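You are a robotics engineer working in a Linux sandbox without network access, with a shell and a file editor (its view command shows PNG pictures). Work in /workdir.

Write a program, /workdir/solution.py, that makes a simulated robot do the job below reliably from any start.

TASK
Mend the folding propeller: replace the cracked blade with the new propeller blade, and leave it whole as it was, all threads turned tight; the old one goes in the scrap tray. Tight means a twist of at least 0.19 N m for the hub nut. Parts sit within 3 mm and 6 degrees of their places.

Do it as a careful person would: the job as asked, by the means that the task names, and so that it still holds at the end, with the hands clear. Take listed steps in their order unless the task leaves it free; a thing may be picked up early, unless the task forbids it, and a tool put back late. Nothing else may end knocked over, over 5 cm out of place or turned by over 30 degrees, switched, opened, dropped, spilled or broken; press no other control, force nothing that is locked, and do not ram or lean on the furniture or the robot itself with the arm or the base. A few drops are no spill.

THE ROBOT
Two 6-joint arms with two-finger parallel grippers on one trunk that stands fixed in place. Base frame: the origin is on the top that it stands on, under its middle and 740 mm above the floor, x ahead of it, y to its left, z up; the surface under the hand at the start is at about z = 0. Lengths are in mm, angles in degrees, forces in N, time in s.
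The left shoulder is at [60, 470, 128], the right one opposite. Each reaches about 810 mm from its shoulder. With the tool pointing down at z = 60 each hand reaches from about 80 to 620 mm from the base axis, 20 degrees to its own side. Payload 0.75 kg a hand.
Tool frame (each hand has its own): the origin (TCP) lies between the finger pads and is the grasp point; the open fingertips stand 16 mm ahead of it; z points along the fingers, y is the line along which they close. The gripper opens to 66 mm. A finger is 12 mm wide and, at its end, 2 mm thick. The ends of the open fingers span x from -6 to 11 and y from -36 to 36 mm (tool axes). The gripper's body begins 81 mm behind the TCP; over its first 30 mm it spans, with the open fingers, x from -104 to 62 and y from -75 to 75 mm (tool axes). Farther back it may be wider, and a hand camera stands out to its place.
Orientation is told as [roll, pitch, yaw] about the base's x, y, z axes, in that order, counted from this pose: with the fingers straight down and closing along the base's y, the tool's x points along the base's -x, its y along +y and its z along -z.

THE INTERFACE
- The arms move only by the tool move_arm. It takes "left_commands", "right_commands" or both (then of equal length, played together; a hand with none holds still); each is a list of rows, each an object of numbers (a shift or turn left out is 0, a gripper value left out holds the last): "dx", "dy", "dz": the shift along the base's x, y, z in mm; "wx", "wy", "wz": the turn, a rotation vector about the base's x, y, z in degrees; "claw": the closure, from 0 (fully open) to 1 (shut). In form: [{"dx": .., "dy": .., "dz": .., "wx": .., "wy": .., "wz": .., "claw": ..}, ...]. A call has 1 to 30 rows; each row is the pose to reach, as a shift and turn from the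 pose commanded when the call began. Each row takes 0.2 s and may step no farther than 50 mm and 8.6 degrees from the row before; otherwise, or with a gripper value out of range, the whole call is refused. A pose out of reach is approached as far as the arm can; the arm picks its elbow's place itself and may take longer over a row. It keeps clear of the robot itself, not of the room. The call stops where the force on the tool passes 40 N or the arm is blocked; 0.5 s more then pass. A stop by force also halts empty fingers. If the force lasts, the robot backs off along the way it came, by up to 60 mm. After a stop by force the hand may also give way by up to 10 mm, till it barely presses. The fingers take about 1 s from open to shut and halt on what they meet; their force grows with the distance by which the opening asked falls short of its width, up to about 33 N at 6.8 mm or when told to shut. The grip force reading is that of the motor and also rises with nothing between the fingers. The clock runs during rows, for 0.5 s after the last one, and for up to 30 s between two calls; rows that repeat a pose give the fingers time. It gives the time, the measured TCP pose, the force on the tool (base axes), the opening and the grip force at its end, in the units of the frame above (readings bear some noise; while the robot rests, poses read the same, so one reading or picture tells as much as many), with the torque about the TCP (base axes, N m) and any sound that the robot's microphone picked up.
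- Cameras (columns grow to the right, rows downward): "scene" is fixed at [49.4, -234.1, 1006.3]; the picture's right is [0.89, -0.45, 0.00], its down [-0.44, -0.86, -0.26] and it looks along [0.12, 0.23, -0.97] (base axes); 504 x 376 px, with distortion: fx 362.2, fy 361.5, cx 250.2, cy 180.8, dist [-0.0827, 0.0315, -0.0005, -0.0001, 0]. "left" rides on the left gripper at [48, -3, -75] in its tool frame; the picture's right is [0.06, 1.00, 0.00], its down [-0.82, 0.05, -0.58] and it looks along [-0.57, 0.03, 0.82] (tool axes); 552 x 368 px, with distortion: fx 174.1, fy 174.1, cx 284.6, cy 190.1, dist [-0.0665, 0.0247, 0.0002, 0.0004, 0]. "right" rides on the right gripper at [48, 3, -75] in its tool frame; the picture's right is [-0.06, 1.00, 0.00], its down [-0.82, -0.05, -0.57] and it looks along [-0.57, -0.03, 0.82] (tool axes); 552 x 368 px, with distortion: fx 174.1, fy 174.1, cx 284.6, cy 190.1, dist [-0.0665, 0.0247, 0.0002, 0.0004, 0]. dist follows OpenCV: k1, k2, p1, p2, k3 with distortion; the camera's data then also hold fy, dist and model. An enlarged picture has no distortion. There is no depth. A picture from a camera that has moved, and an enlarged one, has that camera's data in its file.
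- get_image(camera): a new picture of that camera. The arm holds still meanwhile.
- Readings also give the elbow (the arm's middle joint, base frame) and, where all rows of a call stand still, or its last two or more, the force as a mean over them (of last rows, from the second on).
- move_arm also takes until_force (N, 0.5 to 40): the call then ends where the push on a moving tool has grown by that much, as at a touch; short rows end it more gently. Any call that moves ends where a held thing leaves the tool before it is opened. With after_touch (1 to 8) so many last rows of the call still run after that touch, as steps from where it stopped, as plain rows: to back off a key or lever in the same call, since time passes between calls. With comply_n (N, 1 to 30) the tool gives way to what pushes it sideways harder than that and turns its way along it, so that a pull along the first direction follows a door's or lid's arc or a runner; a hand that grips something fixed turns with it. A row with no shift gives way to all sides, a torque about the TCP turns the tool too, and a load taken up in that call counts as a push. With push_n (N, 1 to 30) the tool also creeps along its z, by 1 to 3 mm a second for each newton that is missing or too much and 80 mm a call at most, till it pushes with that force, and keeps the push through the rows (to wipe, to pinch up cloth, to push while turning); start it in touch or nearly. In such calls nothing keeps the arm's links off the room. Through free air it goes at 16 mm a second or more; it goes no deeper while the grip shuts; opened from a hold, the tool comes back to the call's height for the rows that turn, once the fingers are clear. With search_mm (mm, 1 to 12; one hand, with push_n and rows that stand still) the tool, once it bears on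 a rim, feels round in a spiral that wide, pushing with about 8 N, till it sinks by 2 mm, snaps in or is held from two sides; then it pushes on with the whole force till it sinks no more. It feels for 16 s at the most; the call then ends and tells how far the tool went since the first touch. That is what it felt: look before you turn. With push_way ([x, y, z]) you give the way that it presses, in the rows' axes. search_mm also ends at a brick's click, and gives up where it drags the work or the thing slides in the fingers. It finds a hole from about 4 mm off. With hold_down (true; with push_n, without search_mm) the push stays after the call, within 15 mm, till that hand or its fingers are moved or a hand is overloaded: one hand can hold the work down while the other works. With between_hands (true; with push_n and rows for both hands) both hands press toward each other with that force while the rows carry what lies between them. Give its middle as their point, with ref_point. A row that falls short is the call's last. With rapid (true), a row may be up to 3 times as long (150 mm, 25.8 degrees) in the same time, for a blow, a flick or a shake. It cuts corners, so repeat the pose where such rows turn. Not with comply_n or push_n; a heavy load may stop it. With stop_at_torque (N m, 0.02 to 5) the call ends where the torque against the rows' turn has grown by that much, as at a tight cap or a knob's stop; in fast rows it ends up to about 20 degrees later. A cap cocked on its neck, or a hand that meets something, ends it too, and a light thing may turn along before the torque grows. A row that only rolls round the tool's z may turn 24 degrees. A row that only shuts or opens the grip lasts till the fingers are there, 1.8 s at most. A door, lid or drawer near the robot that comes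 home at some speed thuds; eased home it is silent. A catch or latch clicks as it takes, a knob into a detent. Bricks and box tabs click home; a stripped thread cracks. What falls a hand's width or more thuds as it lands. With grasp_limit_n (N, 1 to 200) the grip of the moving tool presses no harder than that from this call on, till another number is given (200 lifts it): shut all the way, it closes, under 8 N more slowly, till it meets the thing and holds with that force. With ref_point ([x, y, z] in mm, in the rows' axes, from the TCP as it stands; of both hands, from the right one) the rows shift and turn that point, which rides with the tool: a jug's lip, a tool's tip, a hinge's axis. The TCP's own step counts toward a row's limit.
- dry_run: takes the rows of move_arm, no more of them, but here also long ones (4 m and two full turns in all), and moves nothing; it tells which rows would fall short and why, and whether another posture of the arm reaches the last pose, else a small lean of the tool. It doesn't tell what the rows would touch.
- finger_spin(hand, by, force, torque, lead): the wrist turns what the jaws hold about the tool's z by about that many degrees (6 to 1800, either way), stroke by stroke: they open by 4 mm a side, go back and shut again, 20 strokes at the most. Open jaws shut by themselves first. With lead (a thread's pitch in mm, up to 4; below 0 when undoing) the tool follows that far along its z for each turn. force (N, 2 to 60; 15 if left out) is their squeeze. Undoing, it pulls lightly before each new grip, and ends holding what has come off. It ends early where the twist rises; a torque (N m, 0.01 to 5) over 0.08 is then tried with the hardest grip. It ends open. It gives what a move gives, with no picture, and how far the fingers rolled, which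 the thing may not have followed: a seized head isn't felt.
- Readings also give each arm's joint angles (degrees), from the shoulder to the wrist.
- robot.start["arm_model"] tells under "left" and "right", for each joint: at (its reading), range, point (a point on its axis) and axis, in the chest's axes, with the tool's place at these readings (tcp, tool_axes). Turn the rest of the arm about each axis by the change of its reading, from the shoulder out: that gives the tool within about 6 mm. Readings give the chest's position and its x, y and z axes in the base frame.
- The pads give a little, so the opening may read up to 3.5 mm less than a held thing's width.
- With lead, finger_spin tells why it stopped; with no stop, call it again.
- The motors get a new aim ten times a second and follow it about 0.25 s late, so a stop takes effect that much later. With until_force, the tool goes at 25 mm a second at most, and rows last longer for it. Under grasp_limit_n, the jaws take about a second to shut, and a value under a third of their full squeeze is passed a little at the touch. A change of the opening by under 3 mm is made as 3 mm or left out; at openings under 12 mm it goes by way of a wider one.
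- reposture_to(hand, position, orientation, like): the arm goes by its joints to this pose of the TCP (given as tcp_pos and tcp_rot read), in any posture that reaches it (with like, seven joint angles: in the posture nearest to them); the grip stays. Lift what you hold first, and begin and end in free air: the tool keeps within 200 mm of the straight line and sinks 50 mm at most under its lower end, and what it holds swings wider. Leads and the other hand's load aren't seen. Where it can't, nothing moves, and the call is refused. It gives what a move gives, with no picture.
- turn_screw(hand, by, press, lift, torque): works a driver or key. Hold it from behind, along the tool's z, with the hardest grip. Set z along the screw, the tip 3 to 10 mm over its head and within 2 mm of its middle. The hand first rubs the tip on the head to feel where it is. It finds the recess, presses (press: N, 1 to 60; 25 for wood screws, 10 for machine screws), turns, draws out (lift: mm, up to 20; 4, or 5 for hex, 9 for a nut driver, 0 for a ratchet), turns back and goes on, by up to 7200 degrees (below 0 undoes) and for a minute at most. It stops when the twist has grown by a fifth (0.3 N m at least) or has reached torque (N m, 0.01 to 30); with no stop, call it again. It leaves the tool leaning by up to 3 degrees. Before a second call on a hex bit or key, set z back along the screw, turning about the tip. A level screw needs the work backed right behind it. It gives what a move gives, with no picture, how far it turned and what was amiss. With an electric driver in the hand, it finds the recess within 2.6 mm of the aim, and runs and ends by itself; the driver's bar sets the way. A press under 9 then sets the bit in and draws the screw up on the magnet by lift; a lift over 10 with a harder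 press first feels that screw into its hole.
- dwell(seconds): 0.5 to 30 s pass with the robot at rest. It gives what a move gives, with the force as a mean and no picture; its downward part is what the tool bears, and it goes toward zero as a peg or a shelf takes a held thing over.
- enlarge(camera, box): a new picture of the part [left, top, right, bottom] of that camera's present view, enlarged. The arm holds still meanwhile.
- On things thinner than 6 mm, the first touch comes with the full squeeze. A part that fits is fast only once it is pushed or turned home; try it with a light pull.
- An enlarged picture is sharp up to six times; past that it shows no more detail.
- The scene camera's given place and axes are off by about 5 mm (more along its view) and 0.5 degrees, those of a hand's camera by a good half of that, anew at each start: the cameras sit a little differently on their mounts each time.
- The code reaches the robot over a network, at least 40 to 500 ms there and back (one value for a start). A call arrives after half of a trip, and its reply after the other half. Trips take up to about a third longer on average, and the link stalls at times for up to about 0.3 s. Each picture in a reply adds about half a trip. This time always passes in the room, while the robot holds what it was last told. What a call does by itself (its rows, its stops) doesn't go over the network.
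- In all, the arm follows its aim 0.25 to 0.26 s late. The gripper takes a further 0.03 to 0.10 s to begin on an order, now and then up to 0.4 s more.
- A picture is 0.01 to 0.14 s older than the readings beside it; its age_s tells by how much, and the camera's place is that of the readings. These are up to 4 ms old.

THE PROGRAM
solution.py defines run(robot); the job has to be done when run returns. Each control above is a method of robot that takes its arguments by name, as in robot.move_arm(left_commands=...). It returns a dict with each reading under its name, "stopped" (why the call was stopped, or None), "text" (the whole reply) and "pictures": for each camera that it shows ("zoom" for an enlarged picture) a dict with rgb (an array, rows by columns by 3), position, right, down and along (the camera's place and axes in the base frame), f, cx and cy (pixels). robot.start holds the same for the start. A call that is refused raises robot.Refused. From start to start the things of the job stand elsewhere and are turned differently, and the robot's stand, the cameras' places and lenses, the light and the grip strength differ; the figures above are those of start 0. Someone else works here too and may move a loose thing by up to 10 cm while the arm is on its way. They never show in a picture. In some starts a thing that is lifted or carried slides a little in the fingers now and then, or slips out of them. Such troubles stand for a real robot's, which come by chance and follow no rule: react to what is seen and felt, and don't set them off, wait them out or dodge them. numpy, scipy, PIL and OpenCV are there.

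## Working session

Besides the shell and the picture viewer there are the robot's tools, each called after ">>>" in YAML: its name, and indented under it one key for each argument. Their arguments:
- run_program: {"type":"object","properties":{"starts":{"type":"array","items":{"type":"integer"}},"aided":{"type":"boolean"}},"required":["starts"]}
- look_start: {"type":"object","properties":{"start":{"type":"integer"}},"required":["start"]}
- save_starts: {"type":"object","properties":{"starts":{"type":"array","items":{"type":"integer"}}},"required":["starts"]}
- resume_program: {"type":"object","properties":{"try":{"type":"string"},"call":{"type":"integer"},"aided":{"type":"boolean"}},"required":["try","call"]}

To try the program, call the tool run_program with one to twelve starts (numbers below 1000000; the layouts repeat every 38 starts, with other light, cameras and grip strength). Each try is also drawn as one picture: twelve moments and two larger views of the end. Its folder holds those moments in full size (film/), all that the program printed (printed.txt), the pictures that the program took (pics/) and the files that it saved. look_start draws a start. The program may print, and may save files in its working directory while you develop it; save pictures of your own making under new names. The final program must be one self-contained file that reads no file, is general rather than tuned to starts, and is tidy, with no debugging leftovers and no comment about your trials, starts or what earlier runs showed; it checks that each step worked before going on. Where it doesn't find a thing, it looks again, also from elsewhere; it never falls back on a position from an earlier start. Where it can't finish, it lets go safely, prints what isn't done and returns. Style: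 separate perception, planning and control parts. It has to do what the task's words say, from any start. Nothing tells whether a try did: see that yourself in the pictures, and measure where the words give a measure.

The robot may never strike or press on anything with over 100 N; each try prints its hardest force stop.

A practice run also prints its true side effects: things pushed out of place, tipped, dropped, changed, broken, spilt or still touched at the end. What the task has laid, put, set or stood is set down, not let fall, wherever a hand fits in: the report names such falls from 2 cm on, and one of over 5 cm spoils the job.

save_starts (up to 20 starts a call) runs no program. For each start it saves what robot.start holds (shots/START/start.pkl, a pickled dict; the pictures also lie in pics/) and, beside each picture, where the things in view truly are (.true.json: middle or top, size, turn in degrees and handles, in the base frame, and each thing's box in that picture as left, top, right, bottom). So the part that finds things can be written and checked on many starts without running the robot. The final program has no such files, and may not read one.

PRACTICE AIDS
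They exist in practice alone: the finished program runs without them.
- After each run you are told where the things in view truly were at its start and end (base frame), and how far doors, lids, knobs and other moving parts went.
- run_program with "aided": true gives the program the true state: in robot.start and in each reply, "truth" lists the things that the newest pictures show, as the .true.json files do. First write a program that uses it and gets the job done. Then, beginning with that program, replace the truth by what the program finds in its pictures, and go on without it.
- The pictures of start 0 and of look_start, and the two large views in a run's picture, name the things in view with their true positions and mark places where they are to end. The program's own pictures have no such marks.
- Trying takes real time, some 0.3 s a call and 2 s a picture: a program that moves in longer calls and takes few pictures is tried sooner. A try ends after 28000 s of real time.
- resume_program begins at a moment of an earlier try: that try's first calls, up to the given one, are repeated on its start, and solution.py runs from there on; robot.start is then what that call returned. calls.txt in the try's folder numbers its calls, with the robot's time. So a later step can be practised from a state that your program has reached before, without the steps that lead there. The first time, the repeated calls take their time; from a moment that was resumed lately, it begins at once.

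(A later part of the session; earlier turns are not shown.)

>>> run_program:
  starts: [0,1,2,3,5,6,7,9,10,33,34,28]
  aided: true

```text
start 0: the program ran to its end; ended at 572 s after 433 calls; force stops 0; side effects: none; picture: runs/021_start0/film.png
truly, at the start (base frame, mm): propeller blade middle [175.0, 293.0, 28.0], turned 37.0 degrees; propeller blade middle [215.0, 53.0, 49.0], turned 90.0 degrees; clamp bar middle [215.0, -50.0, 57.0], turned -90.0 degrees; spinner middle [215.0, -50.0, 85.0], turned -90.0 degrees; cracked blade middle [215.0, -153.0, 49.0], turned -90.0 degrees; scrap tray top [170.0, -275.0, 4.0], turned -95.0 degrees; scrap tray middle [170.0, -275.0, 14.0], turned -95.0 degrees; leaflet middle [545.0, -91.0, 133.0], turned -92.0 degrees; blade rest middle [173.0, 292.0, 12.0], turned -53.0 degrees; parts bin middle [550.0, 290.0, 30.0], turned -90.0 degrees; copper link middle [-20.0, -250.0, 8.0], turned -90.0 degrees
truly, at the end (base frame, mm): propeller blade middle [215.0, -153.0, 49.0], turned -90.0 degrees; propeller blade middle [215.0, 53.0, 49.0], turned 90.0 degrees; clamp bar middle [215.0, -51.0, 57.0], turned -90.0 degrees; hub nut middle [215.0, -50.0, 69.0], turned -154.0 degrees; spinner middle [215.0, -50.0, 85.0], turned -90.0 degrees; cracked blade middle [170.0, -272.0, 8.0], turned 175.0 degrees; scrap tray top [170.0, -275.0, 4.0], turned -95.0 degrees; field case middle [570.0, -480.0, 38.0], turned -90.0 degrees; parts bin middle [550.0, 460.0, 30.0], turned -90.0 degrees; blade rest middle [173.0, 292.0, 12.0], turned -53.0 degrees; scrap tray middle [170.0, -275.0, 14.0], turned -95.0 degrees; parts bin middle [550.0, 290.0, 30.0], turned -90.0 degrees
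Could not fit the new blade: the left arm was stopped: stopped in row 6 (left hand): the held thing left the tool; the commanded pose is now the measured one.
The propeller is mended.

start 1: the program ran to its end; ended at 607 s after 448 calls; force stops 0; side effects: none; picture: runs/021_start1/film.png
truly, at the start (base frame, mm): propeller blade middle [172.0, 288.0, 28.0], turned 32.0 degrees; propeller blade middle [165.0, 103.0, 49.0], turned 90.0 degrees; clamp bar middle [165.0, 0.0, 57.0], turned -90.0 degrees; spinner middle [165.0, 0.0, 85.0], turned -90.0 degrees; cracked blade middle [165.0, -103.0, 49.0], turned -90.0 degrees; scrap tray top [130.0, -250.0, 4.0], turned -111.0 degrees; leaflet middle [482.0, -15.0, 133.0], turned -94.0 degrees; blade rest middle [170.0, 288.0, 12.0], turned -58.0 degrees; scrap tray middle [130.0, -250.0, 14.0], turned -111.0 degrees; parts bin middle [500.0, 340.0, 30.0], turned -90.0 degrees
truly, at the end (base frame, mm): propeller blade middle [165.0, -103.0, 49.0], turned -90.0 degrees; propeller blade middle [165.0, 103.0, 49.0], turned 90.0 degrees; clamp bar middle [165.0, 0.0, 57.0], turned -90.0 degrees; hub nut middle [165.0, 0.0, 69.0], turned -69.0 degrees; spinner middle [240.0, -84.0, 23.0], turned -91.0 degrees; cracked blade middle [133.0, -249.0, 8.0], turned -22.0 degrees; scrap tray top [130.0, -250.0, 4.0], turned -111.0 degrees; parts bin middle [500.0, 510.0, 30.0], turned -90.0 degrees; field case middle [520.0, -430.0, 38.0], turned -90.0 degrees; parts bin middle [500.0, 340.0, 30.0], turned -90.0 degrees; blade rest middle [170.0, 288.0, 12.0], turned -58.0 degrees; scrap tray middle [130.0, -250.0, 14.0], turned -111.0 degrees
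Could not press the spinner on: the left hand cannot reach [234. -76. 135.].
Could not press the spinner on: the left hand cannot reach [236. -70. 141.].
Could not press the spinner on: the left hand cannot reach [236. -69. 141.].
Could not press the spinner on: the left hand cannot reach [236. -69. 141.].
Could not press the spinner on: the left hand cannot reach [236. -70. 141.].
Not done: press the spinner on.

start 2: the program ran to its end; ended at 398 s after 227 calls; force stops 4, the hardest at 51 N; side effects: none; picture: runs/021_start2/film.png
truly, at the start (base frame, mm): propeller blade middle [115.0, 266.0, 28.0], turned 25.0 degrees; propeller blade middle [165.0, 103.0, 49.0], turned 90.0 degrees; clamp bar middle [165.0, 0.0, 57.0], turned -90.0 degrees; spinner middle [165.0, 0.0, 85.0], turned -90.0 degrees; cracked blade middle [165.0, -103.0, 49.0], turned -90.0 degrees; scrap tray top [143.0, -276.0, 4.0], turned -93.0 degrees; leaflet middle [516.0, -18.0, 133.0], turned -99.0 degrees; scrap tray middle [143.0, -276.0, 14.0], turned -93.0 degrees; blade rest middle [113.0, 265.0, 12.0], turned -65.0 degrees; parts bin middle [500.0, 340.0, 30.0], turned -90.0 degrees; field case middle [520.0, -430.0, 38.0], turned -90.0 degrees
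truly, at the end (base frame, mm): propeller blade middle [115.0, 266.0, 28.0], turned 25.0 degrees; propeller blade middle [165.0, 103.0, 49.0], turned 90.0 degrees; clamp bar middle [71.0, 114.0, 5.0], turned -90.0 degrees; hub nut middle [260.0, 79.0, 8.0], turned 25.0 degrees; spinner middle [257.0, 2.0, 23.0], turned -90.0 degrees; cracked blade middle [253.0, -159.0, 21.0], turned -89.0 degrees; scrap tray top [154.0, -261.0, 4.0], turned -93.0 degrees; field case middle [520.0, -430.0, 38.0], turned -90.0 degrees; parts bin middle [500.0, 510.0, 30.0], turned -90.0 degrees; parts bin middle [500.0, 340.0, 30.0], turned -90.0 degrees; scrap tray middle [154.0, -261.0, 14.0], turned -93.0 degrees; blade rest middle [113.0, 265.0, 12.0], turned -65.0 degrees
Could not put the cracked blade in the scrap tray: the right arm was stopped: stopped in row 4 (right hand): the held thing left the tool; the commanded pose is now the measured one.
Could not put the cracked blade in the scrap tray: the right arm was stopped: stopped in row 4 (right hand): the force on the tool passed its limit at 46 N (the readings are from after the stop); the commanded pose is now the measured one.
Could not put the cracked blade in the scrap tray: the right arm was stopped: stopped in row 3 (right hand): the force on the tool passed its limit at 49 N (the readings are from after the stop); the commanded pose is now the measured one.
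Could not put the cracked blade in the scrap tray: the right arm was stopped: stopped in row 3 (right hand): the force on the tool passed its limit at 48 N (the readings are from after the stop); the commanded pose is now the measured one.
Could not put the cracked blade in the scrap tray: the right arm was stopped: stopped in row 3 (right hand): the force on the tool passed its limit at 51 N (the readings are from after the stop); the commanded pose is now the measured one.
Not done: put the cracked blade in the scrap tray; fit the new blade; fit the clamp bar; start the hub nut; turn the hub nut tight; press the spinner on.

start 3: the program ran to its end; ended at 581 s after 415 calls; force stops 0; side effects: none; picture: runs/021_start3/film.png
truly, at the start (base frame, mm): propeller blade middle [269.0, 372.0, 28.0], turned -5.0 degrees; propeller blade middle [215.0, 153.0, 49.0], turned 90.0 degrees; clamp bar middle [215.0, 50.0, 57.0], turned -90.0 degrees; spinner middle [215.0, 50.0, 85.0], turned -90.0 degrees; cracked blade middle [215.0, -53.0, 49.0], turned -90.0 degrees; scrap tray top [247.0, -273.0, 4.0], turned -72.0 degrees; blade rest middle [267.0, 372.0, 12.0], turned -95.0 degrees; leaflet middle [549.0, 48.0, 133.0], turned -94.0 degrees; scrap tray middle [247.0, -273.0, 14.0], turned -72.0 degrees; parts bin middle [550.0, 390.0, 30.0], turned -90.0 degrees; copper link middle [-20.0, -150.0, 8.0], turned -90.0 degrees; parts bin middle [550.0, 560.0, 30.0], turned -90.0 degrees
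truly, at the end (base frame, mm): propeller blade middle [215.0, -53.0, 49.0], turned -90.0 degrees; propeller blade middle [215.0, 153.0, 49.0], turned 90.0 degrees; clamp bar middle [216.0, 49.0, 57.0], turned -90.0 degrees; spinner middle [215.0, 50.0, 85.0], turned -90.0 degrees; cracked blade middle [244.0, -272.0, 8.0], turned -162.0 degrees; scrap tray top [247.0, -273.0, 4.0], turned -72.0 degrees; blade rest middle [267.0, 372.0, 12.0], turned -95.0 degrees; scrap tray middle [247.0, -273.0, 14.0], turned -72.0 degrees; parts bin middle [550.0, 390.0, 30.0], turned -90.0 degrees; parts bin middle [550.0, 560.0, 30.0], turned -90.0 degrees; field case middle [570.0, -380.0, 38.0], turned -90.0 degrees
The propeller is mended.

start 5: the program ran to its end; ended at 621 s after 458 calls; force stops 0; side effects: none; picture: runs/021_start5/film.png
truly, at the start (base frame, mm): propeller blade middle [123.0, 297.0, 28.0], turned 9.0 degrees; propeller blade middle [165.0, 103.0, 49.0], turned 90.0 degrees; clamp bar middle [165.0, 0.0, 57.0], turned -90.0 degrees; spinner middle [165.0, 0.0, 85.0], turned -90.0 degrees; cracked blade middle [165.0, -103.0, 49.0], turned -90.0 degrees; scrap tray top [144.0, -268.0, 4.0], turned -120.0 degrees; leaflet middle [446.0, -10.0, 133.0], turned -88.0 degrees; scrap tray middle [144.0, -268.0, 14.0], turned -120.0 degrees; parts bin middle [500.0, 340.0, 30.0], turned -90.0 degrees; blade rest middle [121.0, 297.0, 12.0], turned -81.0 degrees; field case middle [520.0, -430.0, 38.0], turned -90.0 degrees
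truly, at the end (base frame, mm): propeller blade middle [165.0, -103.0, 49.0], turned -90.0 degrees; propeller blade middle [165.0, 103.0, 49.0], turned 90.0 degrees; clamp bar middle [165.0, 0.0, 57.0], turned -90.0 degrees; spinner middle [165.0, 0.0, 85.0], turned -90.0 degrees; cracked blade middle [147.0, -266.0, 8.0], turned -31.0 degrees; scrap tray top [144.0, -268.0, 4.0], turned -120.0 degrees; field case middle [520.0, -430.0, 38.0], turned -90.0 degrees; parts bin middle [500.0, 510.0, 30.0], turned -90.0 degrees; parts bin middle [500.0, 340.0, 30.0], turned -90.0 degrees; blade rest middle [121.0, 297.0, 12.0], turned -81.0 degrees; scrap tray middle [144.0, -268.0, 14.0], turned -120.0 degrees
Could not fit the clamp bar: the left hand cannot reach [171. -51. 135.].
While backing away: the left hand cannot reach [171. -52. 135.].
Looking further: the left hand cannot reach [171. -52. 135.].
Could not fit the clamp bar: the left hand cannot reach [171. -52. 135.].
While backing away: the left hand cannot reach [171. -52. 135.].
The propeller is mended.

start 6: the program ran to its end; ended at 698 s after 458 calls; force stops 0; side effects: none; picture: runs/021_start6/film.png
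truly, at the start (base frame, mm): propeller blade middle [254.0, 351.0, 28.0], turned 16.0 degrees; propeller blade middle [165.0, 203.0, 49.0], turned 90.0 degrees; clamp bar middle [165.0, 100.0, 57.0], turned -90.0 degrees; spinner middle [165.0, 100.0, 85.0], turned -90.0 degrees; cracked blade middle [165.0, -3.0, 49.0], turned -90.0 degrees; scrap tray top [254.0, -230.0, 4.0], turned -79.0 degrees; field case middle [520.0, -330.0, 38.0], turned -90.0 degrees; scrap tray middle [254.0, -230.0, 14.0], turned -79.0 degrees; blade rest middle [252.0, 350.0, 12.0], turned -74.0 degrees; leaflet middle [505.0, 80.0, 133.0], turned -87.0 degrees; parts bin middle [500.0, 440.0, 30.0], turned -90.0 degrees
truly, at the end (base frame, mm): propeller blade middle [165.0, -3.0, 49.0], turned -90.0 degrees; propeller blade middle [165.0, 203.0, 49.0], turned 90.0 degrees; clamp bar middle [165.0, 100.0, 57.0], turned -91.0 degrees; spinner middle [165.0, 100.0, 85.0], turned -90.0 degrees; cracked blade middle [254.0, -230.0, 8.0], turned 9.0 degrees; scrap tray top [254.0, -230.0, 4.0], turned -79.0 degrees; blade rest middle [252.0, 350.0, 12.0], turned -74.0 degrees; parts bin middle [500.0, 440.0, 30.0], turned -90.0 degrees; field case middle [520.0, -330.0, 38.0], turned -90.0 degrees; parts bin middle [500.0, 610.0, 30.0], turned -90.0 degrees; scrap tray middle [254.0, -230.0, 14.0], turned -79.0 degrees
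The propeller is mended.

start 7: the program ran to its end; ended at 467 s after 316 calls; force stops 0; side effects: none; picture: runs/021_start7/film.png
truly, at the start (base frame, mm): propeller blade middle [181.0, 297.0, 28.0], turned 26.0 degrees; propeller blade middle [215.0, 103.0, 49.0], turned 90.0 degrees; clamp bar middle [215.0, 0.0, 57.0], turned -90.0 degrees; spinner middle [215.0, 0.0, 85.0], turned -90.0 degrees; cracked blade middle [215.0, -103.0, 49.0], turned -90.0 degrees; scrap tray top [293.0, -344.0, 4.0], turned -75.0 degrees; leaflet middle [517.0, 2.0, 133.0], turned -98.0 degrees; blade rest middle [179.0, 297.0, 12.0], turned -64.0 degrees; scrap tray middle [293.0, -344.0, 14.0], turned -75.0 degrees; parts bin middle [550.0, 340.0, 30.0], turned -90.0 degrees; copper link middle [-20.0, -200.0, 8.0], turned -90.0 degrees; field case middle [570.0, -430.0, 38.0], turned -90.0 degrees
truly, at the end (base frame, mm): propeller blade middle [215.0, -103.0, 49.0], turned -90.0 degrees; propeller blade middle [215.0, 102.0, 49.0], turned 90.0 degrees; clamp bar middle [215.0, -1.0, 58.0], turned -90.0 degrees; hub nut middle [335.0, -52.0, 8.0], turned 15.0 degrees; spinner middle [126.0, 1.0, 23.0], turned -90.0 degrees; cracked blade middle [290.0, -345.0, 8.0], turned -165.0 degrees; scrap tray top [293.0, -344.0, 4.0], turned -75.0 degrees; scrap tray middle [293.0, -344.0, 14.0], turned -75.0 degrees; parts bin middle [550.0, 510.0, 30.0], turned -90.0 degrees; field case middle [570.0, -430.0, 38.0], turned -90.0 degrees; blade rest middle [179.0, 297.0, 12.0], turned -64.0 degrees; parts bin middle [550.0, 340.0, 30.0], turned -90.0 degrees
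Could not start the hub nut: the left hand cannot reach [335. -34. 135.].
Could not start the hub nut: the left hand cannot reach [342. -31. 141.].
Could not start the hub nut: the left hand cannot reach [342. -32. 141.].
Could not start the hub nut: the left hand cannot reach [342. -32. 141.].
Could not start the hub nut: the left hand cannot reach [342. -32. 141.].
Not done: start the hub nut; turn the hub nut tight; press the spinner on.

start 9: the program ran to its end; ended at 670 s after 497 calls; force stops 1, the hardest at 40 N; side effects: none; picture: runs/021_start9/film.png
truly, at the start (base frame, mm): propeller blade middle [202.0, 305.0, 28.0], turned -34.0 degrees; propeller blade middle [215.0, 103.0, 49.0], turned 90.0 degrees; clamp bar middle [215.0, 0.0, 57.0], turned -90.0 degrees; spinner middle [215.0, 0.0, 85.0], turned -90.0 degrees; cracked blade middle [215.0, -103.0, 49.0], turned -90.0 degrees; scrap tray top [246.0, -296.0, 4.0], turned -101.0 degrees; leaflet middle [516.0, -3.0, 133.0], turned -83.0 degrees; scrap tray middle [246.0, -296.0, 14.0], turned -101.0 degrees; blade rest middle [200.0, 306.0, 12.0], turned -124.0 degrees; copper link middle [-20.0, -200.0, 8.0], turned -90.0 degrees; field case middle [570.0, -430.0, 38.0], turned -90.0 degrees
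truly, at the end (base frame, mm): propeller blade middle [215.0, -103.0, 49.0], turned -90.0 degrees; propeller blade middle [215.0, 103.0, 49.0], turned 90.0 degrees; clamp bar middle [215.0, -1.0, 57.0], turned -90.0 degrees; spinner middle [215.0, 0.0, 85.0], turned -89.0 degrees; cracked blade middle [245.0, -292.0, 8.0], turned -11.0 degrees; scrap tray top [247.0, -295.0, 4.0], turned -101.0 degrees; scrap tray middle [247.0, -295.0, 14.0], turned -101.0 degrees; blade rest middle [200.0, 306.0, 12.0], turned -124.0 degrees; field case middle [570.0, -430.0, 38.0], turned -90.0 degrees; parts bin middle [550.0, 510.0, 30.0], turned -90.0 degrees; parts bin middle [550.0, 340.0, 30.0], turned -90.0 degrees
Could not press the spinner on: the left arm was stopped: stopped in row 6 (left hand): the force on the tool passed its limit at 40 N (the readings are from after the stop); the commanded pose is now the measured one.
The propeller is mended.

start 10: the program ran to its end; ended at 566 s after 390 calls; force stops 0; side effects: none; picture: runs/021_start10/film.png
truly, at the start (base frame, mm): propeller blade middle [193.0, 237.0, 28.0], turned -7.0 degrees; propeller blade middle [215.0, 53.0, 49.0], turned 90.0 degrees; clamp bar middle [215.0, -50.0, 57.0], turned -90.0 degrees; spinner middle [215.0, -50.0, 85.0], turned -90.0 degrees; cracked blade middle [215.0, -153.0, 49.0], turned -90.0 degrees; scrap tray top [301.0, -392.0, 4.0], turned -79.0 degrees; leaflet middle [433.0, -45.0, 133.0], turned -94.0 degrees; blade rest middle [191.0, 237.0, 12.0], turned -97.0 degrees; scrap tray middle [301.0, -392.0, 14.0], turned -79.0 degrees; parts bin middle [550.0, 290.0, 30.0], turned -90.0 degrees; copper link middle [-20.0, -250.0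, 8.0], turned -90.0 degrees
truly, at the end (base frame, mm): propeller blade middle [215.0, -153.0, 49.0], turned -90.0 degrees; propeller blade middle [215.0, 53.0, 49.0], turned 90.0 degrees; clamp bar middle [216.0, -51.0, 57.0], turned -90.0 degrees; hub nut middle [215.0, -50.0, 69.0], turned 1.0 degrees; spinner middle [215.0, -50.0, 85.0], turned -89.0 degrees; cracked blade middle [301.0, -391.0, 8.0], turned -169.0 degrees; scrap tray top [301.0, -392.0, 4.0], turned -79.0 degrees; scrap tray middle [301.0, -392.0, 14.0], turned -79.0 degrees; field case middle [570.0, -480.0, 38.0], turned -90.0 degrees; parts bin middle [550.0, 460.0, 30.0], turned -90.0 degrees; blade rest middle [191.0, 237.0, 12.0], turned -97.0 degrees; parts bin middle [550.0, 290.0, 30.0], turned -90.0 degrees
The propeller is mended.

start 33: the program ran to its end; ended at 561 s after 434 calls; force stops 0; side effects: none; picture: runs/021_start33/film.png
truly, at the start (base frame, mm): propeller blade middle [197.0, 270.0, 28.0], turned 34.0 degrees; propeller blade middle [215.0, 53.0, 49.0], turned 90.0 degrees; clamp bar middle [215.0, -50.0, 57.0], turned -90.0 degrees; spinner middle [215.0, -50.0, 85.0], turned -90.0 degrees; cracked blade middle [215.0, -153.0, 49.0], turned -90.0 degrees; scrap tray top [272.0, -392.0, 4.0], turned -120.0 degrees; leaflet middle [460.0, -38.0, 133.0], turned -88.0 degrees; scrap tray middle [272.0, -392.0, 14.0], turned -120.0 degrees; blade rest middle [195.0, 269.0, 12.0], turned -56.0 degrees; parts bin middle [550.0, 290.0, 30.0], turned -90.0 degrees; field case middle [570.0, -480.0, 38.0], turned -90.0 degrees
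truly, at the end (base frame, mm): propeller blade middle [215.0, -152.0, 49.0], turned -90.0 degrees; propeller blade middle [215.0, 53.0, 49.0], turned 90.0 degrees; clamp bar middle [215.0, -50.0, 57.0], turned -91.0 degrees; hub nut middle [215.0, -50.0, 69.0], turned -41.0 degrees; spinner middle [215.0, -50.0, 85.0], turned -90.0 degrees; cracked blade middle [274.0, -389.0, 8.0], turned -30.0 degrees; scrap tray top [272.0, -392.0, 4.0], turned -120.0 degrees; scrap tray middle [272.0, -392.0, 14.0], turned -120.0 degrees; field case middle [570.0, -480.0, 38.0], turned -90.0 degrees; parts bin middle [550.0, 460.0, 30.0], turned -90.0 degrees; blade rest middle [195.0, 269.0, 12.0], turned -56.0 degrees; parts bin middle [550.0, 290.0, 30.0], turned -90.0 degrees
Could not fit the clamp bar: the clamp bar is not where it was.
The propeller is mended.

start 34: the program ran to its end; ended at 630 s after 421 calls; force stops 0; side effects: none; picture: runs/021_start34/film.png
truly, at the start (base frame, mm): propeller blade middle [241.0, 245.0, 28.0], turned -23.0 degrees; propeller blade middle [215.0, 53.0, 49.0], turned 90.0 degrees; clamp bar middle [215.0, -50.0, 57.0], turned -90.0 degrees; spinner middle [215.0, -50.0, 85.0], turned -90.0 degrees; cracked blade middle [215.0, -153.0, 49.0], turned -90.0 degrees; scrap tray top [297.0, -372.0, 4.0], turned -82.0 degrees; leaflet middle [545.0, -57.0, 133.0], turned -80.0 degrees; blade rest middle [240.0, 245.0, 12.0], turned -113.0 degrees; scrap tray middle [297.0, -372.0, 14.0], turned -82.0 degrees; parts bin middle [550.0, 290.0, 30.0], turned -90.0 degrees; copper link middle [-20.0, -250.0, 8.0], turned -90.0 degrees
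truly, at the end (base frame, mm): propeller blade middle [215.0, -153.0, 49.0], turned -90.0 degrees; propeller blade middle [215.0, 53.0, 49.0], turned 90.0 degrees; clamp bar middle [215.0, -50.0, 57.0], turned -90.0 degrees; hub nut middle [215.0, -50.0, 69.0], turned -74.0 degrees; spinner middle [215.0, -50.0, 85.0], turned -93.0 degrees; cracked blade middle [292.0, -368.0, 8.0], turned -172.0 degrees; scrap tray top [297.0, -372.0, 4.0], turned -82.0 degrees; scrap tray middle [297.0, -372.0, 14.0], turned -82.0 degrees; field case middle [570.0, -480.0, 38.0], turned -90.0 degrees; blade rest middle [240.0, 245.0, 12.0], turned -113.0 degrees; parts bin middle [550.0, 290.0, 30.0], turned -90.0 degrees
The propeller is mended.

start 28: the program ran to its end; ended at 529 s after 416 calls; force stops 0; side effects: none; picture: runs/021_start28/film.png
truly, at the start (base frame, mm): propeller blade middle [263.0, 398.0, 28.0], turned -18.0 degrees; propeller blade middle [215.0, 203.0, 49.0], turned 90.0 degrees; clamp bar middle [215.0, 100.0, 57.0], turned -90.0 degrees; spinner middle [215.0, 100.0, 85.0], turned -90.0 degrees; cracked blade middle [215.0, -3.0, 49.0], turned -90.0 degrees; scrap tray top [195.0, -254.0, 4.0], turned -64.0 degrees; field case middle [570.0, -330.0, 38.0], turned -90.0 degrees; blade rest middle [261.0, 399.0, 12.0], turned -108.0 degrees; scrap tray middle [195.0, -254.0, 14.0], turned -64.0 degrees; leaflet middle [403.0, 84.0, 133.0], turned -85.0 degrees; parts bin middle [550.0, 440.0, 30.0], turned -90.0 degrees; parts bin middle [550.0, 610.0, 30.0], turned -90.0 degrees
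truly, at the end (base frame, mm): propeller blade middle [215.0, -3.0, 49.0], turned -90.0 degrees; propeller blade middle [215.0, 203.0, 49.0], turned 90.0 degrees; clamp bar middle [215.0, 100.0, 57.0], turned -90.0 degrees; spinner middle [215.0, 100.0, 85.0], turned -90.0 degrees; cracked blade middle [192.0, -252.0, 8.0], turned -154.0 degrees; scrap tray top [195.0, -254.0, 4.0], turned -64.0 degrees; blade rest middle [261.0, 399.0, 12.0], turned -108.0 degrees; parts bin middle [550.0, 440.0, 30.0], turned -90.0 degrees; field case middle [570.0, -330.0, 38.0], turned -90.0 degrees; scrap tray middle [195.0, -254.0, 14.0], turned -64.0 degrees; parts bin middle [550.0, 610.0, 30.0], turned -90.0 degrees; leaflet middle [403.0, 84.0, 133.0], turned -85.0 degrees
The propeller is mended.
```

```bash
cd /workdir; cp -r dev old/dev_ctx4b; for r in 0 2; do echo "=== $r"; grep -n "TROUBLE" runs/021_start$r/log.txt | cut -c1-120; done; grep -B12 -A45 "TROUBLE" runs/021_start0/log.txt | grep -v "   fit" | cut -c1-190 | head -80
```

```text
=== 0
134:#183 TROUBLE the left arm was stopped: stopped in row 6 (left hand): the held thing left the tool; the commanded pos
=== 2
92:#146 TROUBLE the right arm was stopped: stopped in row 4 (right hand): the held thing left the tool; the commanded po
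121:#182 TROUBLE the right arm was stopped: stopped in row 4 (right hand): the force on the tool passed its limit at 46 
139:#193 TROUBLE the right arm was stopped: stopped in row 3 (right hand): the force on the tool passed its limit at 49 
157:#204 TROUBLE the right arm was stopped: stopped in row 3 (right hand): the force on the tool passed its limit at 48 
175:#215 TROUBLE the right arm was stopped: stopped in row 3 (right hand): the force on the tool passed its limit at 51 
#174 close new blade [119.92 237.48  25.74  -0.48   0.3   36.85] [ 0.39  0.47 -0.36 -0.39 -0.33 -0.04] 0.96 356 [0.06 0.06 0.18 0.31 0.25 0.05]
#178 shut on new blade left [132.51 248.14  43.58  -0.71 -14.47  37.31] F [0.9, -5.0, 0.6] T [-0.01, 0.11, 0.04] w 16.60 g 32.80 t 267.40
#181 load new blade [20.2   0.28 13.83  0.07 14.75  0.57] [-0.21  0.28  0.66  0.2  -0.02  0.22] 0.97 267 [0.03 0.03 0.12 0.33 0.09 0.13]
#182 STOPPED move_arm stopped in row 6 (left hand): the held thing left the tool; the commanded pose is now the measured one
#182 heard: thud
#183 TROUBLE the left arm was stopped: stopped in row 6 (left hand): the held thing left the tool; the commanded pose is now the measured one 272.40
#183    truth propeller blade [159.0, 281.0, 28.0] 30.00 0
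#183    truth propeller blade [215.0, 53.0, 49.0] 90.00 0
#183    truth clamp bar [127.0, -133.0, 5.0] -90.00 0
#183    truth hub nut [306.0, -48.0, 8.0] -110.00 0
#183    truth spinner [125.0, -51.0, 23.0] -90.00 0
#183    truth cracked blade [170.0, -272.0, 8.0] 175.00 0
#183    truth blade rest [173.0, 292.0, 12.0] -53.00 0
#183    truth field case [570.0, -480.0, 38.0] -90.00 0
#183    truth scrap tray [170.0, -275.0, 14.0] -95.00 0
#183    truth parts bin [550.0, 290.0, 30.0] -90.00 0
#189 find new blade [0.94, 0.92, 0.92, 0.91, 0.52, 0.47]
#189 grip new blade left [ 16.76   0.    17.93   0.   -15.     0.  ] 3.68
#192 find new blade [0.9, 0.9, 0.89, 0.87, 0.53, 0.45]
#196 close new blade [ 99.07 233.24  25.56  -0.29   0.32  30.71] [ 0.67  0.64 -0.36 -0.21 -0.17 -0.03] 0.95 354 [0.06 0.05 0.17 0.32 0.21 0.06]
#200 shut on new blade left [114.81 242.32  42.81  -0.42 -14.76  31.05] F [-1.6, -4.4, -1.2] T [-0.14, -0.06, -0.06] w 17.60 g 33.50 t 300.10
#203 load new blade [21.69  0.06 12.43 -0.07 15.04  0.06] [-0.28  0.06  0.37 -0.02 -0.04 -0.17] 0.94 264 [0.03 0.03 0.11 0.33 0.09 0.13]
#206 load new blade [17.37  0.07 13.27 -0.46 16.73  0.03] [-4.32  0.    0.85 -0.38  1.69  0.08] 0.63 156 [0.14 0.05 0.35 0.63 1.74 0.93]
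#206 bearing [ 1.17  0.27 -0.45 -0.31 -0.3  -0.14] 0.97 561 [0.04 0.15 0.13 0.2  0.08 0.04]
#209 load new blade [17.37  0.02 13.3  -0.22 17.02  0.15] [ 0.   -0.04  0.03  0.23  0.29  0.05] 0.44 109 [0.15 0.05 0.45 0.7  2.41 0.94]
#209 bearing [-0.53 -0.28 -0.47 -0.01  0.03  0.01] 0.93 530 [0.03 0.1  0.06 0.15 0.06 0.04]
#218 load new blade [17.38  0.02 13.23 -0.05 17.39  0.25] [ 0.01 -0.   -0.07  0.16  0.37  0.05] 0.59 147 [0.14 0.05 0.42 0.67 1.83 0.93]
#218 bearing [-0.   -0.25  0.93 -0.03 -0.01 -0.03] 0.95 542 [0.03 0.1  0.06 0.14 0.06 0.04]
#218 line up [ 0.15 -0.22 -0.76 -0.9  -0.33  0.12]
#221 load new blade [17.42  0.04 13.36 -0.09 17.82  0.27] [ 0.04  0.02  0.13 -0.05  0.42  0.03] 0.31 78 [0.25 0.07 0.49 0.76 2.9  0.96]
#221 bearing [ 0.19 -0.06  0.26 -0.02 -0.06 -0.07] 0.94 533 [0.03 0.09 0.05 0.13 0.06 0.04]
#221 slid left [216.22 -96.86  71.66  -0.33 -17.1  -89.74] F [7.9, -23.5, 0.0] T [0.34, 0.06, -0.01] w 16.20 g 33.10 t 320.40
#221    miss [ 0.25 -0.22  1.23 -0.71 -0.14  0.07]
#222 pressed left [216.65 -96.77  63.51   0.02 -18.21 -89.61] F [5.0, -16.2, 8.3] T [0.44, 0.12, 0.0] w 16.20 g 33.10 t 323.00
#222    miss [-0.23  0.04 -0.38  0.4   0.2  -0.17]
```

```bash
cd /workdir; sed -n '/put the cracked/,$p' runs/021_start2/log.txt | cut -c1-190 | head -90
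```

```text
#127 ===== put the cracked blade in the scrap tray 215.00
#129 tray 0.92 [ 138. -260.    0.    0.    0.  174.] [ 139.45 -258.17   -3.85    0.04   -2.08  177.34] 0.92 217 [0.74 0.48 1.85 0.92 0.78 0.22]
#129 grip cracked blade right [  13.5   -0.    17.5    0.     0.  -180. ] 1.00
#132 bearing [-0.59  0.27  0.66  0.16 -0.09  0.11] 0.91 596 [0.07 0.2  0.28 0.12 0.14 0.04]
#135 bearing [-0.06 -1.11  0.24 -0.07  0.08 -0.05] 0.84 724 [0.03 0.12 0.12 0.08 0.07 0.03]
#141 shut on cracked blade right [159.32 -23.31  62.14   0.12  -0.03  90.55] F [0.9, 3.2, 0.9] T [-0.2, -0.06, 0.04] w 17.90 g 33.20 t 239.60
#142 lifted right [159.39 -23.92  79.3    0.13   0.07  90.67] F [0.4, -1.8, -8.4] T [0.37, -0.05, 0.0] w 17.90 g 32.60 t 242.00
#144 load cracked blade [ -13.73   -0.19   18.28    0.09    0.39 -179.87] [ 0.23 -0.19  1.14 -0.22 -0.42 -0.12] 0.74 143 [0.29 0.06 0.32 0.69 0.33 0.09]
#144    truth cracked blade [165.0, -103.0, 66.0] -90.00 0
#144 bearing [-0.24  0.8   0.94  0.07 -0.13 -0.01] 0.70 259 [0.07 0.25 0.24 0.12 0.16 0.04]
#145 STOPPED move_arm stopped in row 4 (right hand): the held thing left the tool; the commanded pose is now the measured one
#146 TROUBLE the right arm was stopped: stopped in row 4 (right hand): the held thing left the tool; the commanded pose is now the measured one 246.40
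#146    truth propeller blade [115.0, 266.0, 28.0] 25.00 0
#146    truth propeller blade [165.0, 103.0, 49.0] 90.00 0
#146    truth clamp bar [71.0, 114.0, 5.0] -90.00 0
#146    truth hub nut [260.0, 79.0, 8.0] 25.00 0
#146    truth spinner [257.0, 2.0, 23.0] -90.00 0
#146    truth cracked blade [165.0, -99.0, 54.0] -90.00 7
#146    truth scrap tray [143.0, -276.0, 14.0] -93.00 0
#146    truth parts bin [500.0, 510.0, 30.0] -90.00 0
#146    truth copper link [-70.0, -200.0, 8.0] -90.00 0
#146    truth parts bin [500.0, 340.0, 30.0] -90.00 0
#146    truth blade rest [113.0, 265.0, 12.0] -65.00 0
#146    truth leaflet [516.0, -18.0, 133.0] -99.00 0
#152 tray 0.92 [ 138. -260.    0.    0.    0.  174.] [ 139.51 -258.04   -3.91    0.     -2.11  177.23] 0.95 224 [0.74 0.48 1.85 0.92 0.79 0.22]
#155 bearing [-0.13  2.5  -0.68 -0.06  0.02  0.04] 0.95 405 [0.07 0.15 0.29 0.19 0.15 0.06]
#157 bearing [-0.75  0.32 -0.35 -0.17 -0.17 -0.01] 0.93 643 [0.05 0.11 0.13 0.17 0.08 0.04]
#157 seat cracked blade (np.float64(45.0), np.float64(51.0), np.float64(57.0)) [ 0.35  0.44 49.22  0.23  0.19 -0.12] 0.64 220
#157 grip cracked blade right [  13.5   -0.    17.5    0.     0.  -180. ] 1.00
#161 bearing [ 0.97  0.36 -1.33 -0.03  0.26  0.07] 0.84 543 [0.07 0.2  0.28 0.12 0.15 0.04]
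#164 bearing [-0.65 -0.89  0.36 -0.01 -0.15 -0.03] 0.78 670 [0.03 0.12 0.12 0.09 0.07 0.03]
#171 shut on cracked blade right [160.7  -21.81  67.    -0.    -0.86  90.36] F [-0.2, 2.0, -0.5] T [0.34, -0.01, -0.01] w 18.60 g 33.00 t 291.50
#172 lifted right [160.67 -22.5   80.07   0.01  -0.56  90.07] F [0.6, -1.7, -9.1] T [0.41, -0.02, -0.01] w 18.60 g 33.20 t 293.50
#174 load cracked blade [ -15.68   -0.4     9.07    0.32    6.34 -179.47] [-3.48 -0.4  -8.9  -0.28 -7.2   0.45] 0.67 164 [0.2  0.05 0.19 0.49 0.27 0.09]
#174    truth cracked blade [165.0, -100.0, 68.0] -91.00 7
#174 bearing [-0.63  1.01  0.94 -0.01 -0.42 -0.05] 0.75 244 [0.07 0.82 0.29 0.16 0.21 0.05]
#176 tray 0.35 [ 147.51 -258.04    0.      0.      0.    174.  ] [ 148.04 -257.58    0.     -0.16   -0.52  176.76] 0.94 59 [0.47 1.34 1.98 0.95 0.76 0.49]
#179 load cracked blade [ -15.38   -0.28    8.66    0.32    5.77 -179.59] [ 0.3   0.12 -0.4  -0.01  0.57 -0.12] 0.71 176 [0.12 0.04 0.12 0.38 0.29 0.1 ]
#179    truth cracked blade [141.0, -278.0, 29.0] 176.00 0
#181 STOPPED move_arm stopped in row 4 (right hand): the force on the tool passed its limit at 46 N (the readings are from after the
#182 TROUBLE the right arm was stopped: stopped in row 4 (right hand): the force on the tool passed its limit at 46 N (the readings are from after the stop); the commanded pose is now the me
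#182    truth propeller blade [115.0, 266.0, 28.0] 25.00 0
#182    truth propeller blade [165.0, 103.0, 49.0] 90.00 0
#182    truth clamp bar [71.0, 114.0, 5.0] -90.00 0
#182    truth hub nut [260.0, 79.0, 8.0] 25.00 0
#182    truth spinner [257.0, 2.0, 23.0] -90.00 0
#182    truth cracked blade [143.0, -275.0, 12.0] 176.00 1
#182    truth scrap tray [145.0, -273.0, 14.0] -93.00 0
#182    truth copper link [-70.0, -200.0, 8.0] -90.00 0
#182    truth parts bin [500.0, 510.0, 30.0] -90.00 0
#182    truth parts bin [500.0, 340.0, 30.0] -90.00 0
#182    truth field case [520.0, -430.0, 38.0] -90.00 0
#182    truth leaflet [516.0, -18.0, 133.0] -99.00 0
#182    truth blade rest [113.0, 265.0, 12.0] -65.00 0
#187 tray 0.31 [ 152.04 -253.58    0.      0.      0.    174.  ] [ 151.09 -254.05    0.02   -0.23   -0.82  176.73] 0.92 55 [0.4  1.38 1.98 0.95 0.71 0.46]
#190 load cracked blade [ -15.37   -0.29    8.8     0.26    5.55 -179.58] [ 0.01 -0.01  0.14  0.06  0.23  0.01] 0.72 179 [0.13 0.04 0.13 0.38 0.28 0.1 ]
#190    truth cracked blade [142.0, -275.0, 26.0] 177.00 1
#192 STOPPED move_arm stopped in row 3 (right hand): the force on the tool passed its limit at 49 N (the readings are from after the
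#193 TROUBLE the right arm was stopped: stopped in row 3 (right hand): the force on the tool passed its limit at 49 N (the readings are from after the stop); the commanded pose is now the me
#193    truth propeller blade [115.0, 266.0, 28.0] 25.00 0
#193    truth propeller blade [165.0, 103.0, 49.0] 90.00 0
#193    truth clamp bar [71.0, 114.0, 5.0] -90.00 0
#193    truth hub nut [260.0, 79.0, 8.0] 25.00 0
#193    truth spinner [257.0, 2.0, 23.0] -90.00 0
#193    truth cracked blade [144.0, -272.0, 12.0] 176.00 1
#193    truth scrap tray [148.0, -269.0, 14.0] -93.00 0
#193    truth copper link [-70.0, -200.0, 8.0] -90.00 0
#193    truth parts bin [500.0, 510.0, 30.0] -90.00 0
#193    truth parts bin [500.0, 340.0, 30.0] -90.00 0
#193    truth field case [520.0, -430.0, 38.0] -90.00 0
#193    truth leaflet [516.0, -18.0, 133.0] -99.00 0
#193    truth blade rest [113.0, 265.0, 12.0] -65.00 0
#198 tray 0.29 [ 155.09 -250.05    0.      0.      0.    174.  ] [ 153.87 -249.66   -0.01   -0.27   -0.89  176.56] 0.91 53 [0.41 1.36 1.98 0.96 0.79 0.53]
#201 load cracked blade [ -15.28   -0.29    8.85    0.23    5.47 -179.57] [0.09 0.   0.05 0.03 0.08 0.01] 0.72 177 [0.13 0.04 0.13 0.38 0.3  0.1 ]
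#201    truth cracked blade [145.0, -270.0, 26.0] 176.00 1
#203 STOPPED move_arm stopped in row 3 (right hand): the force on the tool passed its limit at 48 N (the readings are from after the
#204 TROUBLE the right arm was stopped: stopped in row 3 (right hand): the force on the tool passed its limit at 48 N (the readings are from after the stop); the commanded pose is now the me
#204    truth propeller blade [115.0, 266.0, 28.0] 25.00 0
#204    truth propeller blade [165.0, 103.0, 49.0] 90.00 0
#204    truth clamp bar [71.0, 114.0, 5.0] -90.00 0
#204    truth hub nut [260.0, 79.0, 8.0] 25.00 0
#204    truth spinner [257.0, 2.0, 23.0] -90.00 0
#204    truth cracked blade [147.0, -268.0, 13.0] 176.00 0
#204    truth scrap tray [150.0, -266.0, 14.0] -93.00 0
#204    truth copper link [-70.0, -200.0, 8.0] -90.00 0
#204    truth parts bin [500.0, 510.0, 30.0] -90.00 0
#204    truth parts bin [500.0, 340.0, 30.0] -90.00 0
#204    truth field case [520.0, -430.0, 38.0] -90.00 0
#204    truth leaflet [516.0, -18.0, 133.0] -99.00 0
#204    truth blade rest [113.0, 265.0, 12.0] -65.00 0
```

```bash
cd /workdir; for r in 1 7; do echo "== $r"; grep "parking\|find hub\|find spin\|   fit\|TROUBLE" runs/021_start$r/log.txt | grep -v "new blade" | cut -c1-150 | head -30; done; echo == 5; grep -B14 -A3 TROUBLE runs/021_start5/log.txt | grep -v truth| cut -c1-190 | head -40; echo == 9;  grep -B14 -A40 TROUBLE runs/021_start9/log.txt | grep -v truth| cut -c1-190 | head -70;
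```

```text
== 1
#38 parking spinner [ 90.   0.   0.   0.   0. -90.] 4.50
#94 parking hub nut [ 90.  80.   0.   0.   0. -90.] 6.02
#120 parking clamp bar [165.  40.   0.   0.   0. -90.] 8.49
#165    fit [101.34 243.46  24.97   0.14   0.17  32.04] 0.92 240
#165    fit [110.37 258.62   6.6    0.54  -0.88  31.42] 0.92 240
#165    fit [ 223.94  320.32   22.25   -0.05   -0.99 -148.17] 0.80 208
#165    fit [ 235.19  335.94    4.7    -0.31   -0.49 -148.51] 0.83 217
#165    fit [ 224.13  320.66   21.91   -0.04   -1.01 -148.12] 0.80 209
#165    fit [ 236.08  337.18    3.36   -0.32   -0.47 -148.52] 0.84 218
#165    fit [101.2  243.23  25.24   0.12   0.19  32.04] 0.92 239
#165    fit [109.78 257.68   7.68   0.52  -0.84  31.45] 0.92 240
#168    fit [104.61 241.08  24.5    0.2   -0.53  32.59] 0.94 233
#168    fit [ 231.12  319.54   23.63   -0.12   -0.05 -148.54] 0.57 142
#168    fit [104.32 240.23  22.58   0.09  -1.66  32.92] 0.95 234
#168    fit [ 229.22  318.06   14.39    0.91   -1.37 -147.66] 0.43 106
#168    fit [ 231.14  319.54   23.51   -0.09   -0.08 -148.53] 0.57 142
#168    fit [104.6  241.07  24.48   0.2   -0.54  32.59] 0.94 233
#168    fit [ 231.56  319.27   18.31    0.71   -1.63 -148.36] 0.51 127
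#168    fit [104.31 240.21  22.55   0.09  -1.68  32.92] 0.95 234
#171    fit [103.46 239.34  25.22  -0.02   0.2   32.5 ] 1.00 261
#171    fit [103.56 239.43  24.16  -0.05  -0.19  32.5 ] 1.00 261
#171    fit [ 226.76  319.85   20.54    0.21   -1.64 -146.32] 0.45 118
#171    fit [ 232.5   322.88   13.87   -0.02   -1.27 -147.45] 0.38 99
#171    fit [ 227.06  319.38   20.32    0.16   -1.73 -146.73] 0.44 115
#171    fit [ 236.5   326.18   10.25   -0.06   -0.86 -147.48] 0.39 103
#171    fit [103.46 239.34  25.23  -0.02   0.21  32.5 ] 1.00 261
#171    fit [103.56 239.43  24.19  -0.05  -0.17  32.5 ] 1.00 261
#212    fit [322.41  34.36   0.5    0.02  -0.55  90.21] 0.99 201
#300 find hub nut [0.92, 0.53, 0.5]
#300    fit [244.61  75.47  -0.06  -0.25   0.     0.  ] 0.96 176
== 7
#39 parking spinner [-90.   0.   0.   0.   0. -90.] 4.50
#96 parking hub nut [ 90.  20.   0.   0.   0. -90.] 4.61
#117 parking clamp bar [-90.  80.   0.   0.   0. -90.] 6.02
#161    fit [117.32 265.35  24.22  -0.17  -0.32  25.66] 1.00 246
#161    fit [120.14 272.37   6.92   0.11  -1.19  25.32] 0.98 243
#161    fit [ 256.36  338.73    4.21   -0.05   -0.14 -154.18] 0.80 197
#161    fit [ 252.79  331.56   23.55    0.18   -0.01 -153.72] 0.79 196
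#161    fit [ 253.15  331.65   23.63    0.18    0.02 -153.77] 0.80 197
#161    fit [ 256.39  338.74    4.14   -0.05   -0.14 -154.2 ] 0.81 199
#161    fit [120.14 272.35   6.95   0.11  -1.19  25.32] 0.98 243
#161    fit [117.31 265.33  24.28  -0.17  -0.35  25.64] 1.00 246
#164    fit [111.45 263.07  22.39   0.14  -1.81  26.45] 0.98 243
#164    fit [111.81 263.67  24.04   0.15  -0.83  26.22] 0.98 242
#164    fit [ 246.24  327.48   23.71   -0.21   -0.16 -155.1 ] 0.56 146
#164    fit [ 244.83  326.82   17.56    0.82   -1.38 -154.6 ] 0.46 119
#164    fit [ 246.39  327.26   19.14    0.52   -1.46 -154.97] 0.52 135
#164    fit [ 246.25  327.48   23.82   -0.2    -0.15 -155.13] 0.57 147
#164    fit [111.81 263.67  24.06   0.16  -0.82  26.22] 0.98 242
#164    fit [111.45 263.08  22.39   0.14  -1.81  26.45] 0.98 242
#167    fit [110.28 261.08  25.25  -0.22   0.67  25.86] 1.00 261
#167    fit [110.2  261.05  26.34  -0.18   1.08  25.86] 1.00 261
#167    fit [ 249.03  328.88   11.68   -0.03   -1.07 -154.61] 0.34 90
#167    fit [ 242.13  323.24   20.35   -0.27   -1.4  -155.27] 0.42 109
#167    fit [ 249.02  328.91   11.64   -0.04   -1.06 -154.59] 0.34 89
#167    fit [ 242.05  323.26   20.33   -0.26   -1.41 -155.23] 0.42 109
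#167    fit [110.26 261.09  25.35  -0.19   0.72  25.85] 1.00 261
#167    fit [110.2  261.04  26.37  -0.19   1.1   25.86] 1.00 261
#239    fit [129.75  79.82   0.96  -0.    -0.35  90.13] 0.98 198
#284 find hub nut [0.97, 0.55, 0.53]
#284    fit [335.14 -32.74  -0.12  -0.12  -0.01   0.  ] 0.99 181
== 5
#202 bearing [ 0.17 -0.38  1.01 -0.05  0.   -0.03] 0.97 536 [0.03 0.12 0.07 0.17 0.06 0.04]
#202 line up [-0.06  0.63 -1.82  2.1  -0.22 -0.24]
#210 load new blade [ 17.61  -0.6   20.55   3.39 -11.05  -2.25] [-0.2  -0.17  1.58 -0.14 -0.46  0.5 ] 0.68 203 [0.08 0.07 0.22 0.6  0.65 0.19]
#210 bearing [ 0.02 -0.4  -0.29  0.08  0.01  0.04] 0.97 537 [0.03 0.12 0.07 0.17 0.06 0.04]
#210 line up [ 0.52  0.66  0.72 -0.15 -0.83  0.23]
#213 load new blade [ 17.43  -0.72  21.66   3.38 -11.63  -1.61] [-0.19 -0.12  1.11 -0.03 -0.58  0.64] 0.74 221 [0.11 0.08 0.24 0.72 0.87 0.22]
#213 bearing [-0.02  0.23  0.09  0.01 -0.01 -0.04] 0.96 529 [0.03 0.11 0.07 0.16 0.06 0.04]
#213 slid left [170.77 -52.55  69.69   2.87  11.53 -91.17] F [2.8, -17.2, 1.2] T [0.2, 0.12, 0.14] w 16.40 g 33.30 t 315.70
#213    miss [-0.07 -0.19  3.06  0.17 -0.25  0.4 ]
#214 pressed left [170.75 -52.36  63.86   3.17  11.54 -90.82] F [2.1, -16.6, 19.7] T [0.48, 0.39, 0.1] w 16.40 g 33.20 t 318.50
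#214    miss [-0.03 -0.39 -1.12  0.16  0.05  0.11]
#219 bearing [ 0.17 -0.2   0.01 -0.14 -0.14  0.06] 0.95 577 [0.03 0.08 0.08 0.12 0.07 0.04]
#219 seat new blade (45.0,) [-0.04  0.37 44.93 -0.4  -0.14 -0.39] 0.82 251
#219 ===== fit the clamp bar 322.30
#220 TROUBLE the left hand cannot reach [171. -51. 135.] 324.40
#223 TROUBLE the left hand cannot reach [171. -52. 135.] 327.20
== 9
#457 load spinner [ 3.59  0.05 26.37 -0.58 -0.58 -0.05] [-0.   -0.02 -0.11  0.01 -0.14  0.  ] 0.57 141 [0.05 0.04 0.36 0.26 0.6  1.68]
#457 bearing [-0.    0.14 -0.14  0.1   0.04 -0.07] 0.80 575 [0.04 0.1  0.14 0.14 0.07 0.05]
#457 line up [ 0.17  0.08  0.02 -0.11 -0.21 -0.04]
#460 load spinner [ 3.6   0.07 26.28 -0.58 -0.7  -0.05] [ 0.    0.02 -0.09  0.01 -0.11  0.  ] 0.64 160 [0.05 0.04 0.28 0.25 0.47 1.7 ]
#460 bearing [ 0.05 -0.04  0.17 -0.21 -0.06  0.  ] 0.73 508 [0.04 0.1  0.13 0.13 0.07 0.05]
#460 slid left [217.78   5.21 104.17  -0.63   0.78 -89.82] F [2.9, -7.3, 5.8] T [0.33, 0.22, -0.01] w 35.20 g 33.40 t 620.00
#460    miss [ 0.26 -2.43  3.05 -0.09 -0.05 -0.03]
#461 pressed left [217.85   5.97  93.9   -0.54   1.08 -89.84] F [2.8, -4.6, 21.9] T [0.51, 0.13, -0.02] w 35.20 g 33.30 t 623.70
#461    miss [ 0.15 -3.33 -5.7  -0.39  0.04 -0.02]
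#462 pressed left [218.03   3.72  90.21  -0.33  -0.02 -89.75] F [0.8, 2.8, 25.8] T [0.7, 0.12, -0.02] w 35.00 g 33.40 t 625.80
#462    miss [-0.12 -0.58 -1.93  0.71  0.25 -0.1 ]
#463 STOPPED move_arm stopped in row 6 (left hand): the force on the tool passed its limit at 40 N (the readings are from after the 
#464 TROUBLE the left arm was stopped: stopped in row 6 (left hand): the force on the tool passed its limit at 40 N (the readings are from after the stop); the commanded pose is now the meas
#470 load spinner [ 4.14  0.37 23.94 -0.75 -7.18  0.02] [ 0.54  0.31 -2.33 -0.18 -6.48  0.06] 0.46 121 [0.07 0.11 0.19 0.31 0.32 1.93]
#470 bearing [-0.04  0.15 -0.3  -0.01  0.01  0.07] 0.83 597 [0.04 0.1  0.16 0.14 0.07 0.05]
#473 load spinner [  2.11   0.43  22.81  -1.27 -13.34   0.1 ] [-2.03  0.06 -1.13 -0.5  -6.16 -0.01] 0.70 183 [0.05 0.1  0.12 0.42 0.13 1.48]
#473 bearing [ 0.02 -0.06 -0.12  0.1   0.12  0.1 ] 0.82 499 [0.04 0.1  0.16 0.14 0.07 0.05]
#476 load spinner [  1.79   0.31  22.73  -0.91 -14.11   0.12] [-0.32 -0.13 -0.08  0.35 -0.77  0.1 ] 0.66 167 [0.06 0.13 0.15 0.51 0.12 1.12]
#476 bearing [-0.79  1.43 -0.39 -0.18 -0.15 -0.  ] 0.82 448 [0.05 0.1  0.22 0.13 0.09 0.04]
#476 line up [ 1.01 -0.91  0.69  0.74 -0.23  0.11]
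#484 load spinner [  1.75   0.26  22.79  -0.82 -14.11   0.12] [-0.03 -0.05  0.05  0.09 -0.    0.02] 0.71 180 [0.05 0.12 0.12 0.49 0.12 1.18]
#484 bearing [ 0.07 -0.08 -0.17  0.14  0.05  0.04] 0.81 448 [0.05 0.1  0.22 0.13 0.09 0.04]
#484 line up [ 0.05  0.12 -0.32  0.71  0.1  -0.2 ]
#487 load spinner [  1.76   0.25  22.76  -0.77 -14.12   0.12] [ 0.01 -0.01 -0.03  0.05 -0.    0.01] 0.71 178 [0.06 0.12 0.16 0.49 0.12 1.16]
#487 bearing [ 0.09  0.06  0.03  0.05  0.04 -0.01] 0.76 419 [0.05 0.1  0.2  0.13 0.08 0.04]
#487 slid left [217.71  -0.17 100.39  -0.95  14.36 -90.08] F [3.1, -4.5, 5.4] T [0.23, 0.17, 0.04] w 34.80 g 33.40 t 649.20
#487    miss [ 0.21 -0.45  2.23 -0.24 -0.18  0.16]
#488 pressed left [218.04  -0.1   83.52  -0.76  14.46 -89.99] F [6.1, -17.2, 14.3] T [0.47, 0.15, 0.0] w 34.80 g 33.00 t 652.90
#488    miss [-0.18 -0.56  0.08 -0.34  0.    0.13]
#489 pressed left [217.91  -0.02  83.65  -0.47  13.65 -89.61] F [8.1, -21.2, 11.4] T [0.65, 0.02, 0.0] w 34.80 g 33.00 t 654.40
#489    miss [-0.11 -0.33  0.05  0.46  0.28 -0.19]
#490 pressed left [217.9   -0.11  83.36  -0.56  13.56 -89.9 ] F [-6.1, 19.3, 11.2] T [0.25, -0.04, 0.03] w 34.80 g 33.00 t 656.30
#490    miss [-0.11 -0.21  0.36  0.56  0.19  0.08]
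#491 heard: snap
#491 pressed left [217.69   0.32  82.56  -0.47  13.45 -89.71] F [-1.6, 4.3, 25.6] T [0.56, -0.02, -0.05] w 34.80 g 33.30 t 658.40
#491    miss [ 0.09 -0.6   1.17  0.66  0.28 -0.09]
#496 bearing [ 0.23 -0.1   1.6  -0.21  0.07  0.06] 0.61 733 [0.04 0.09 0.11 0.13 0.06 0.04]
```

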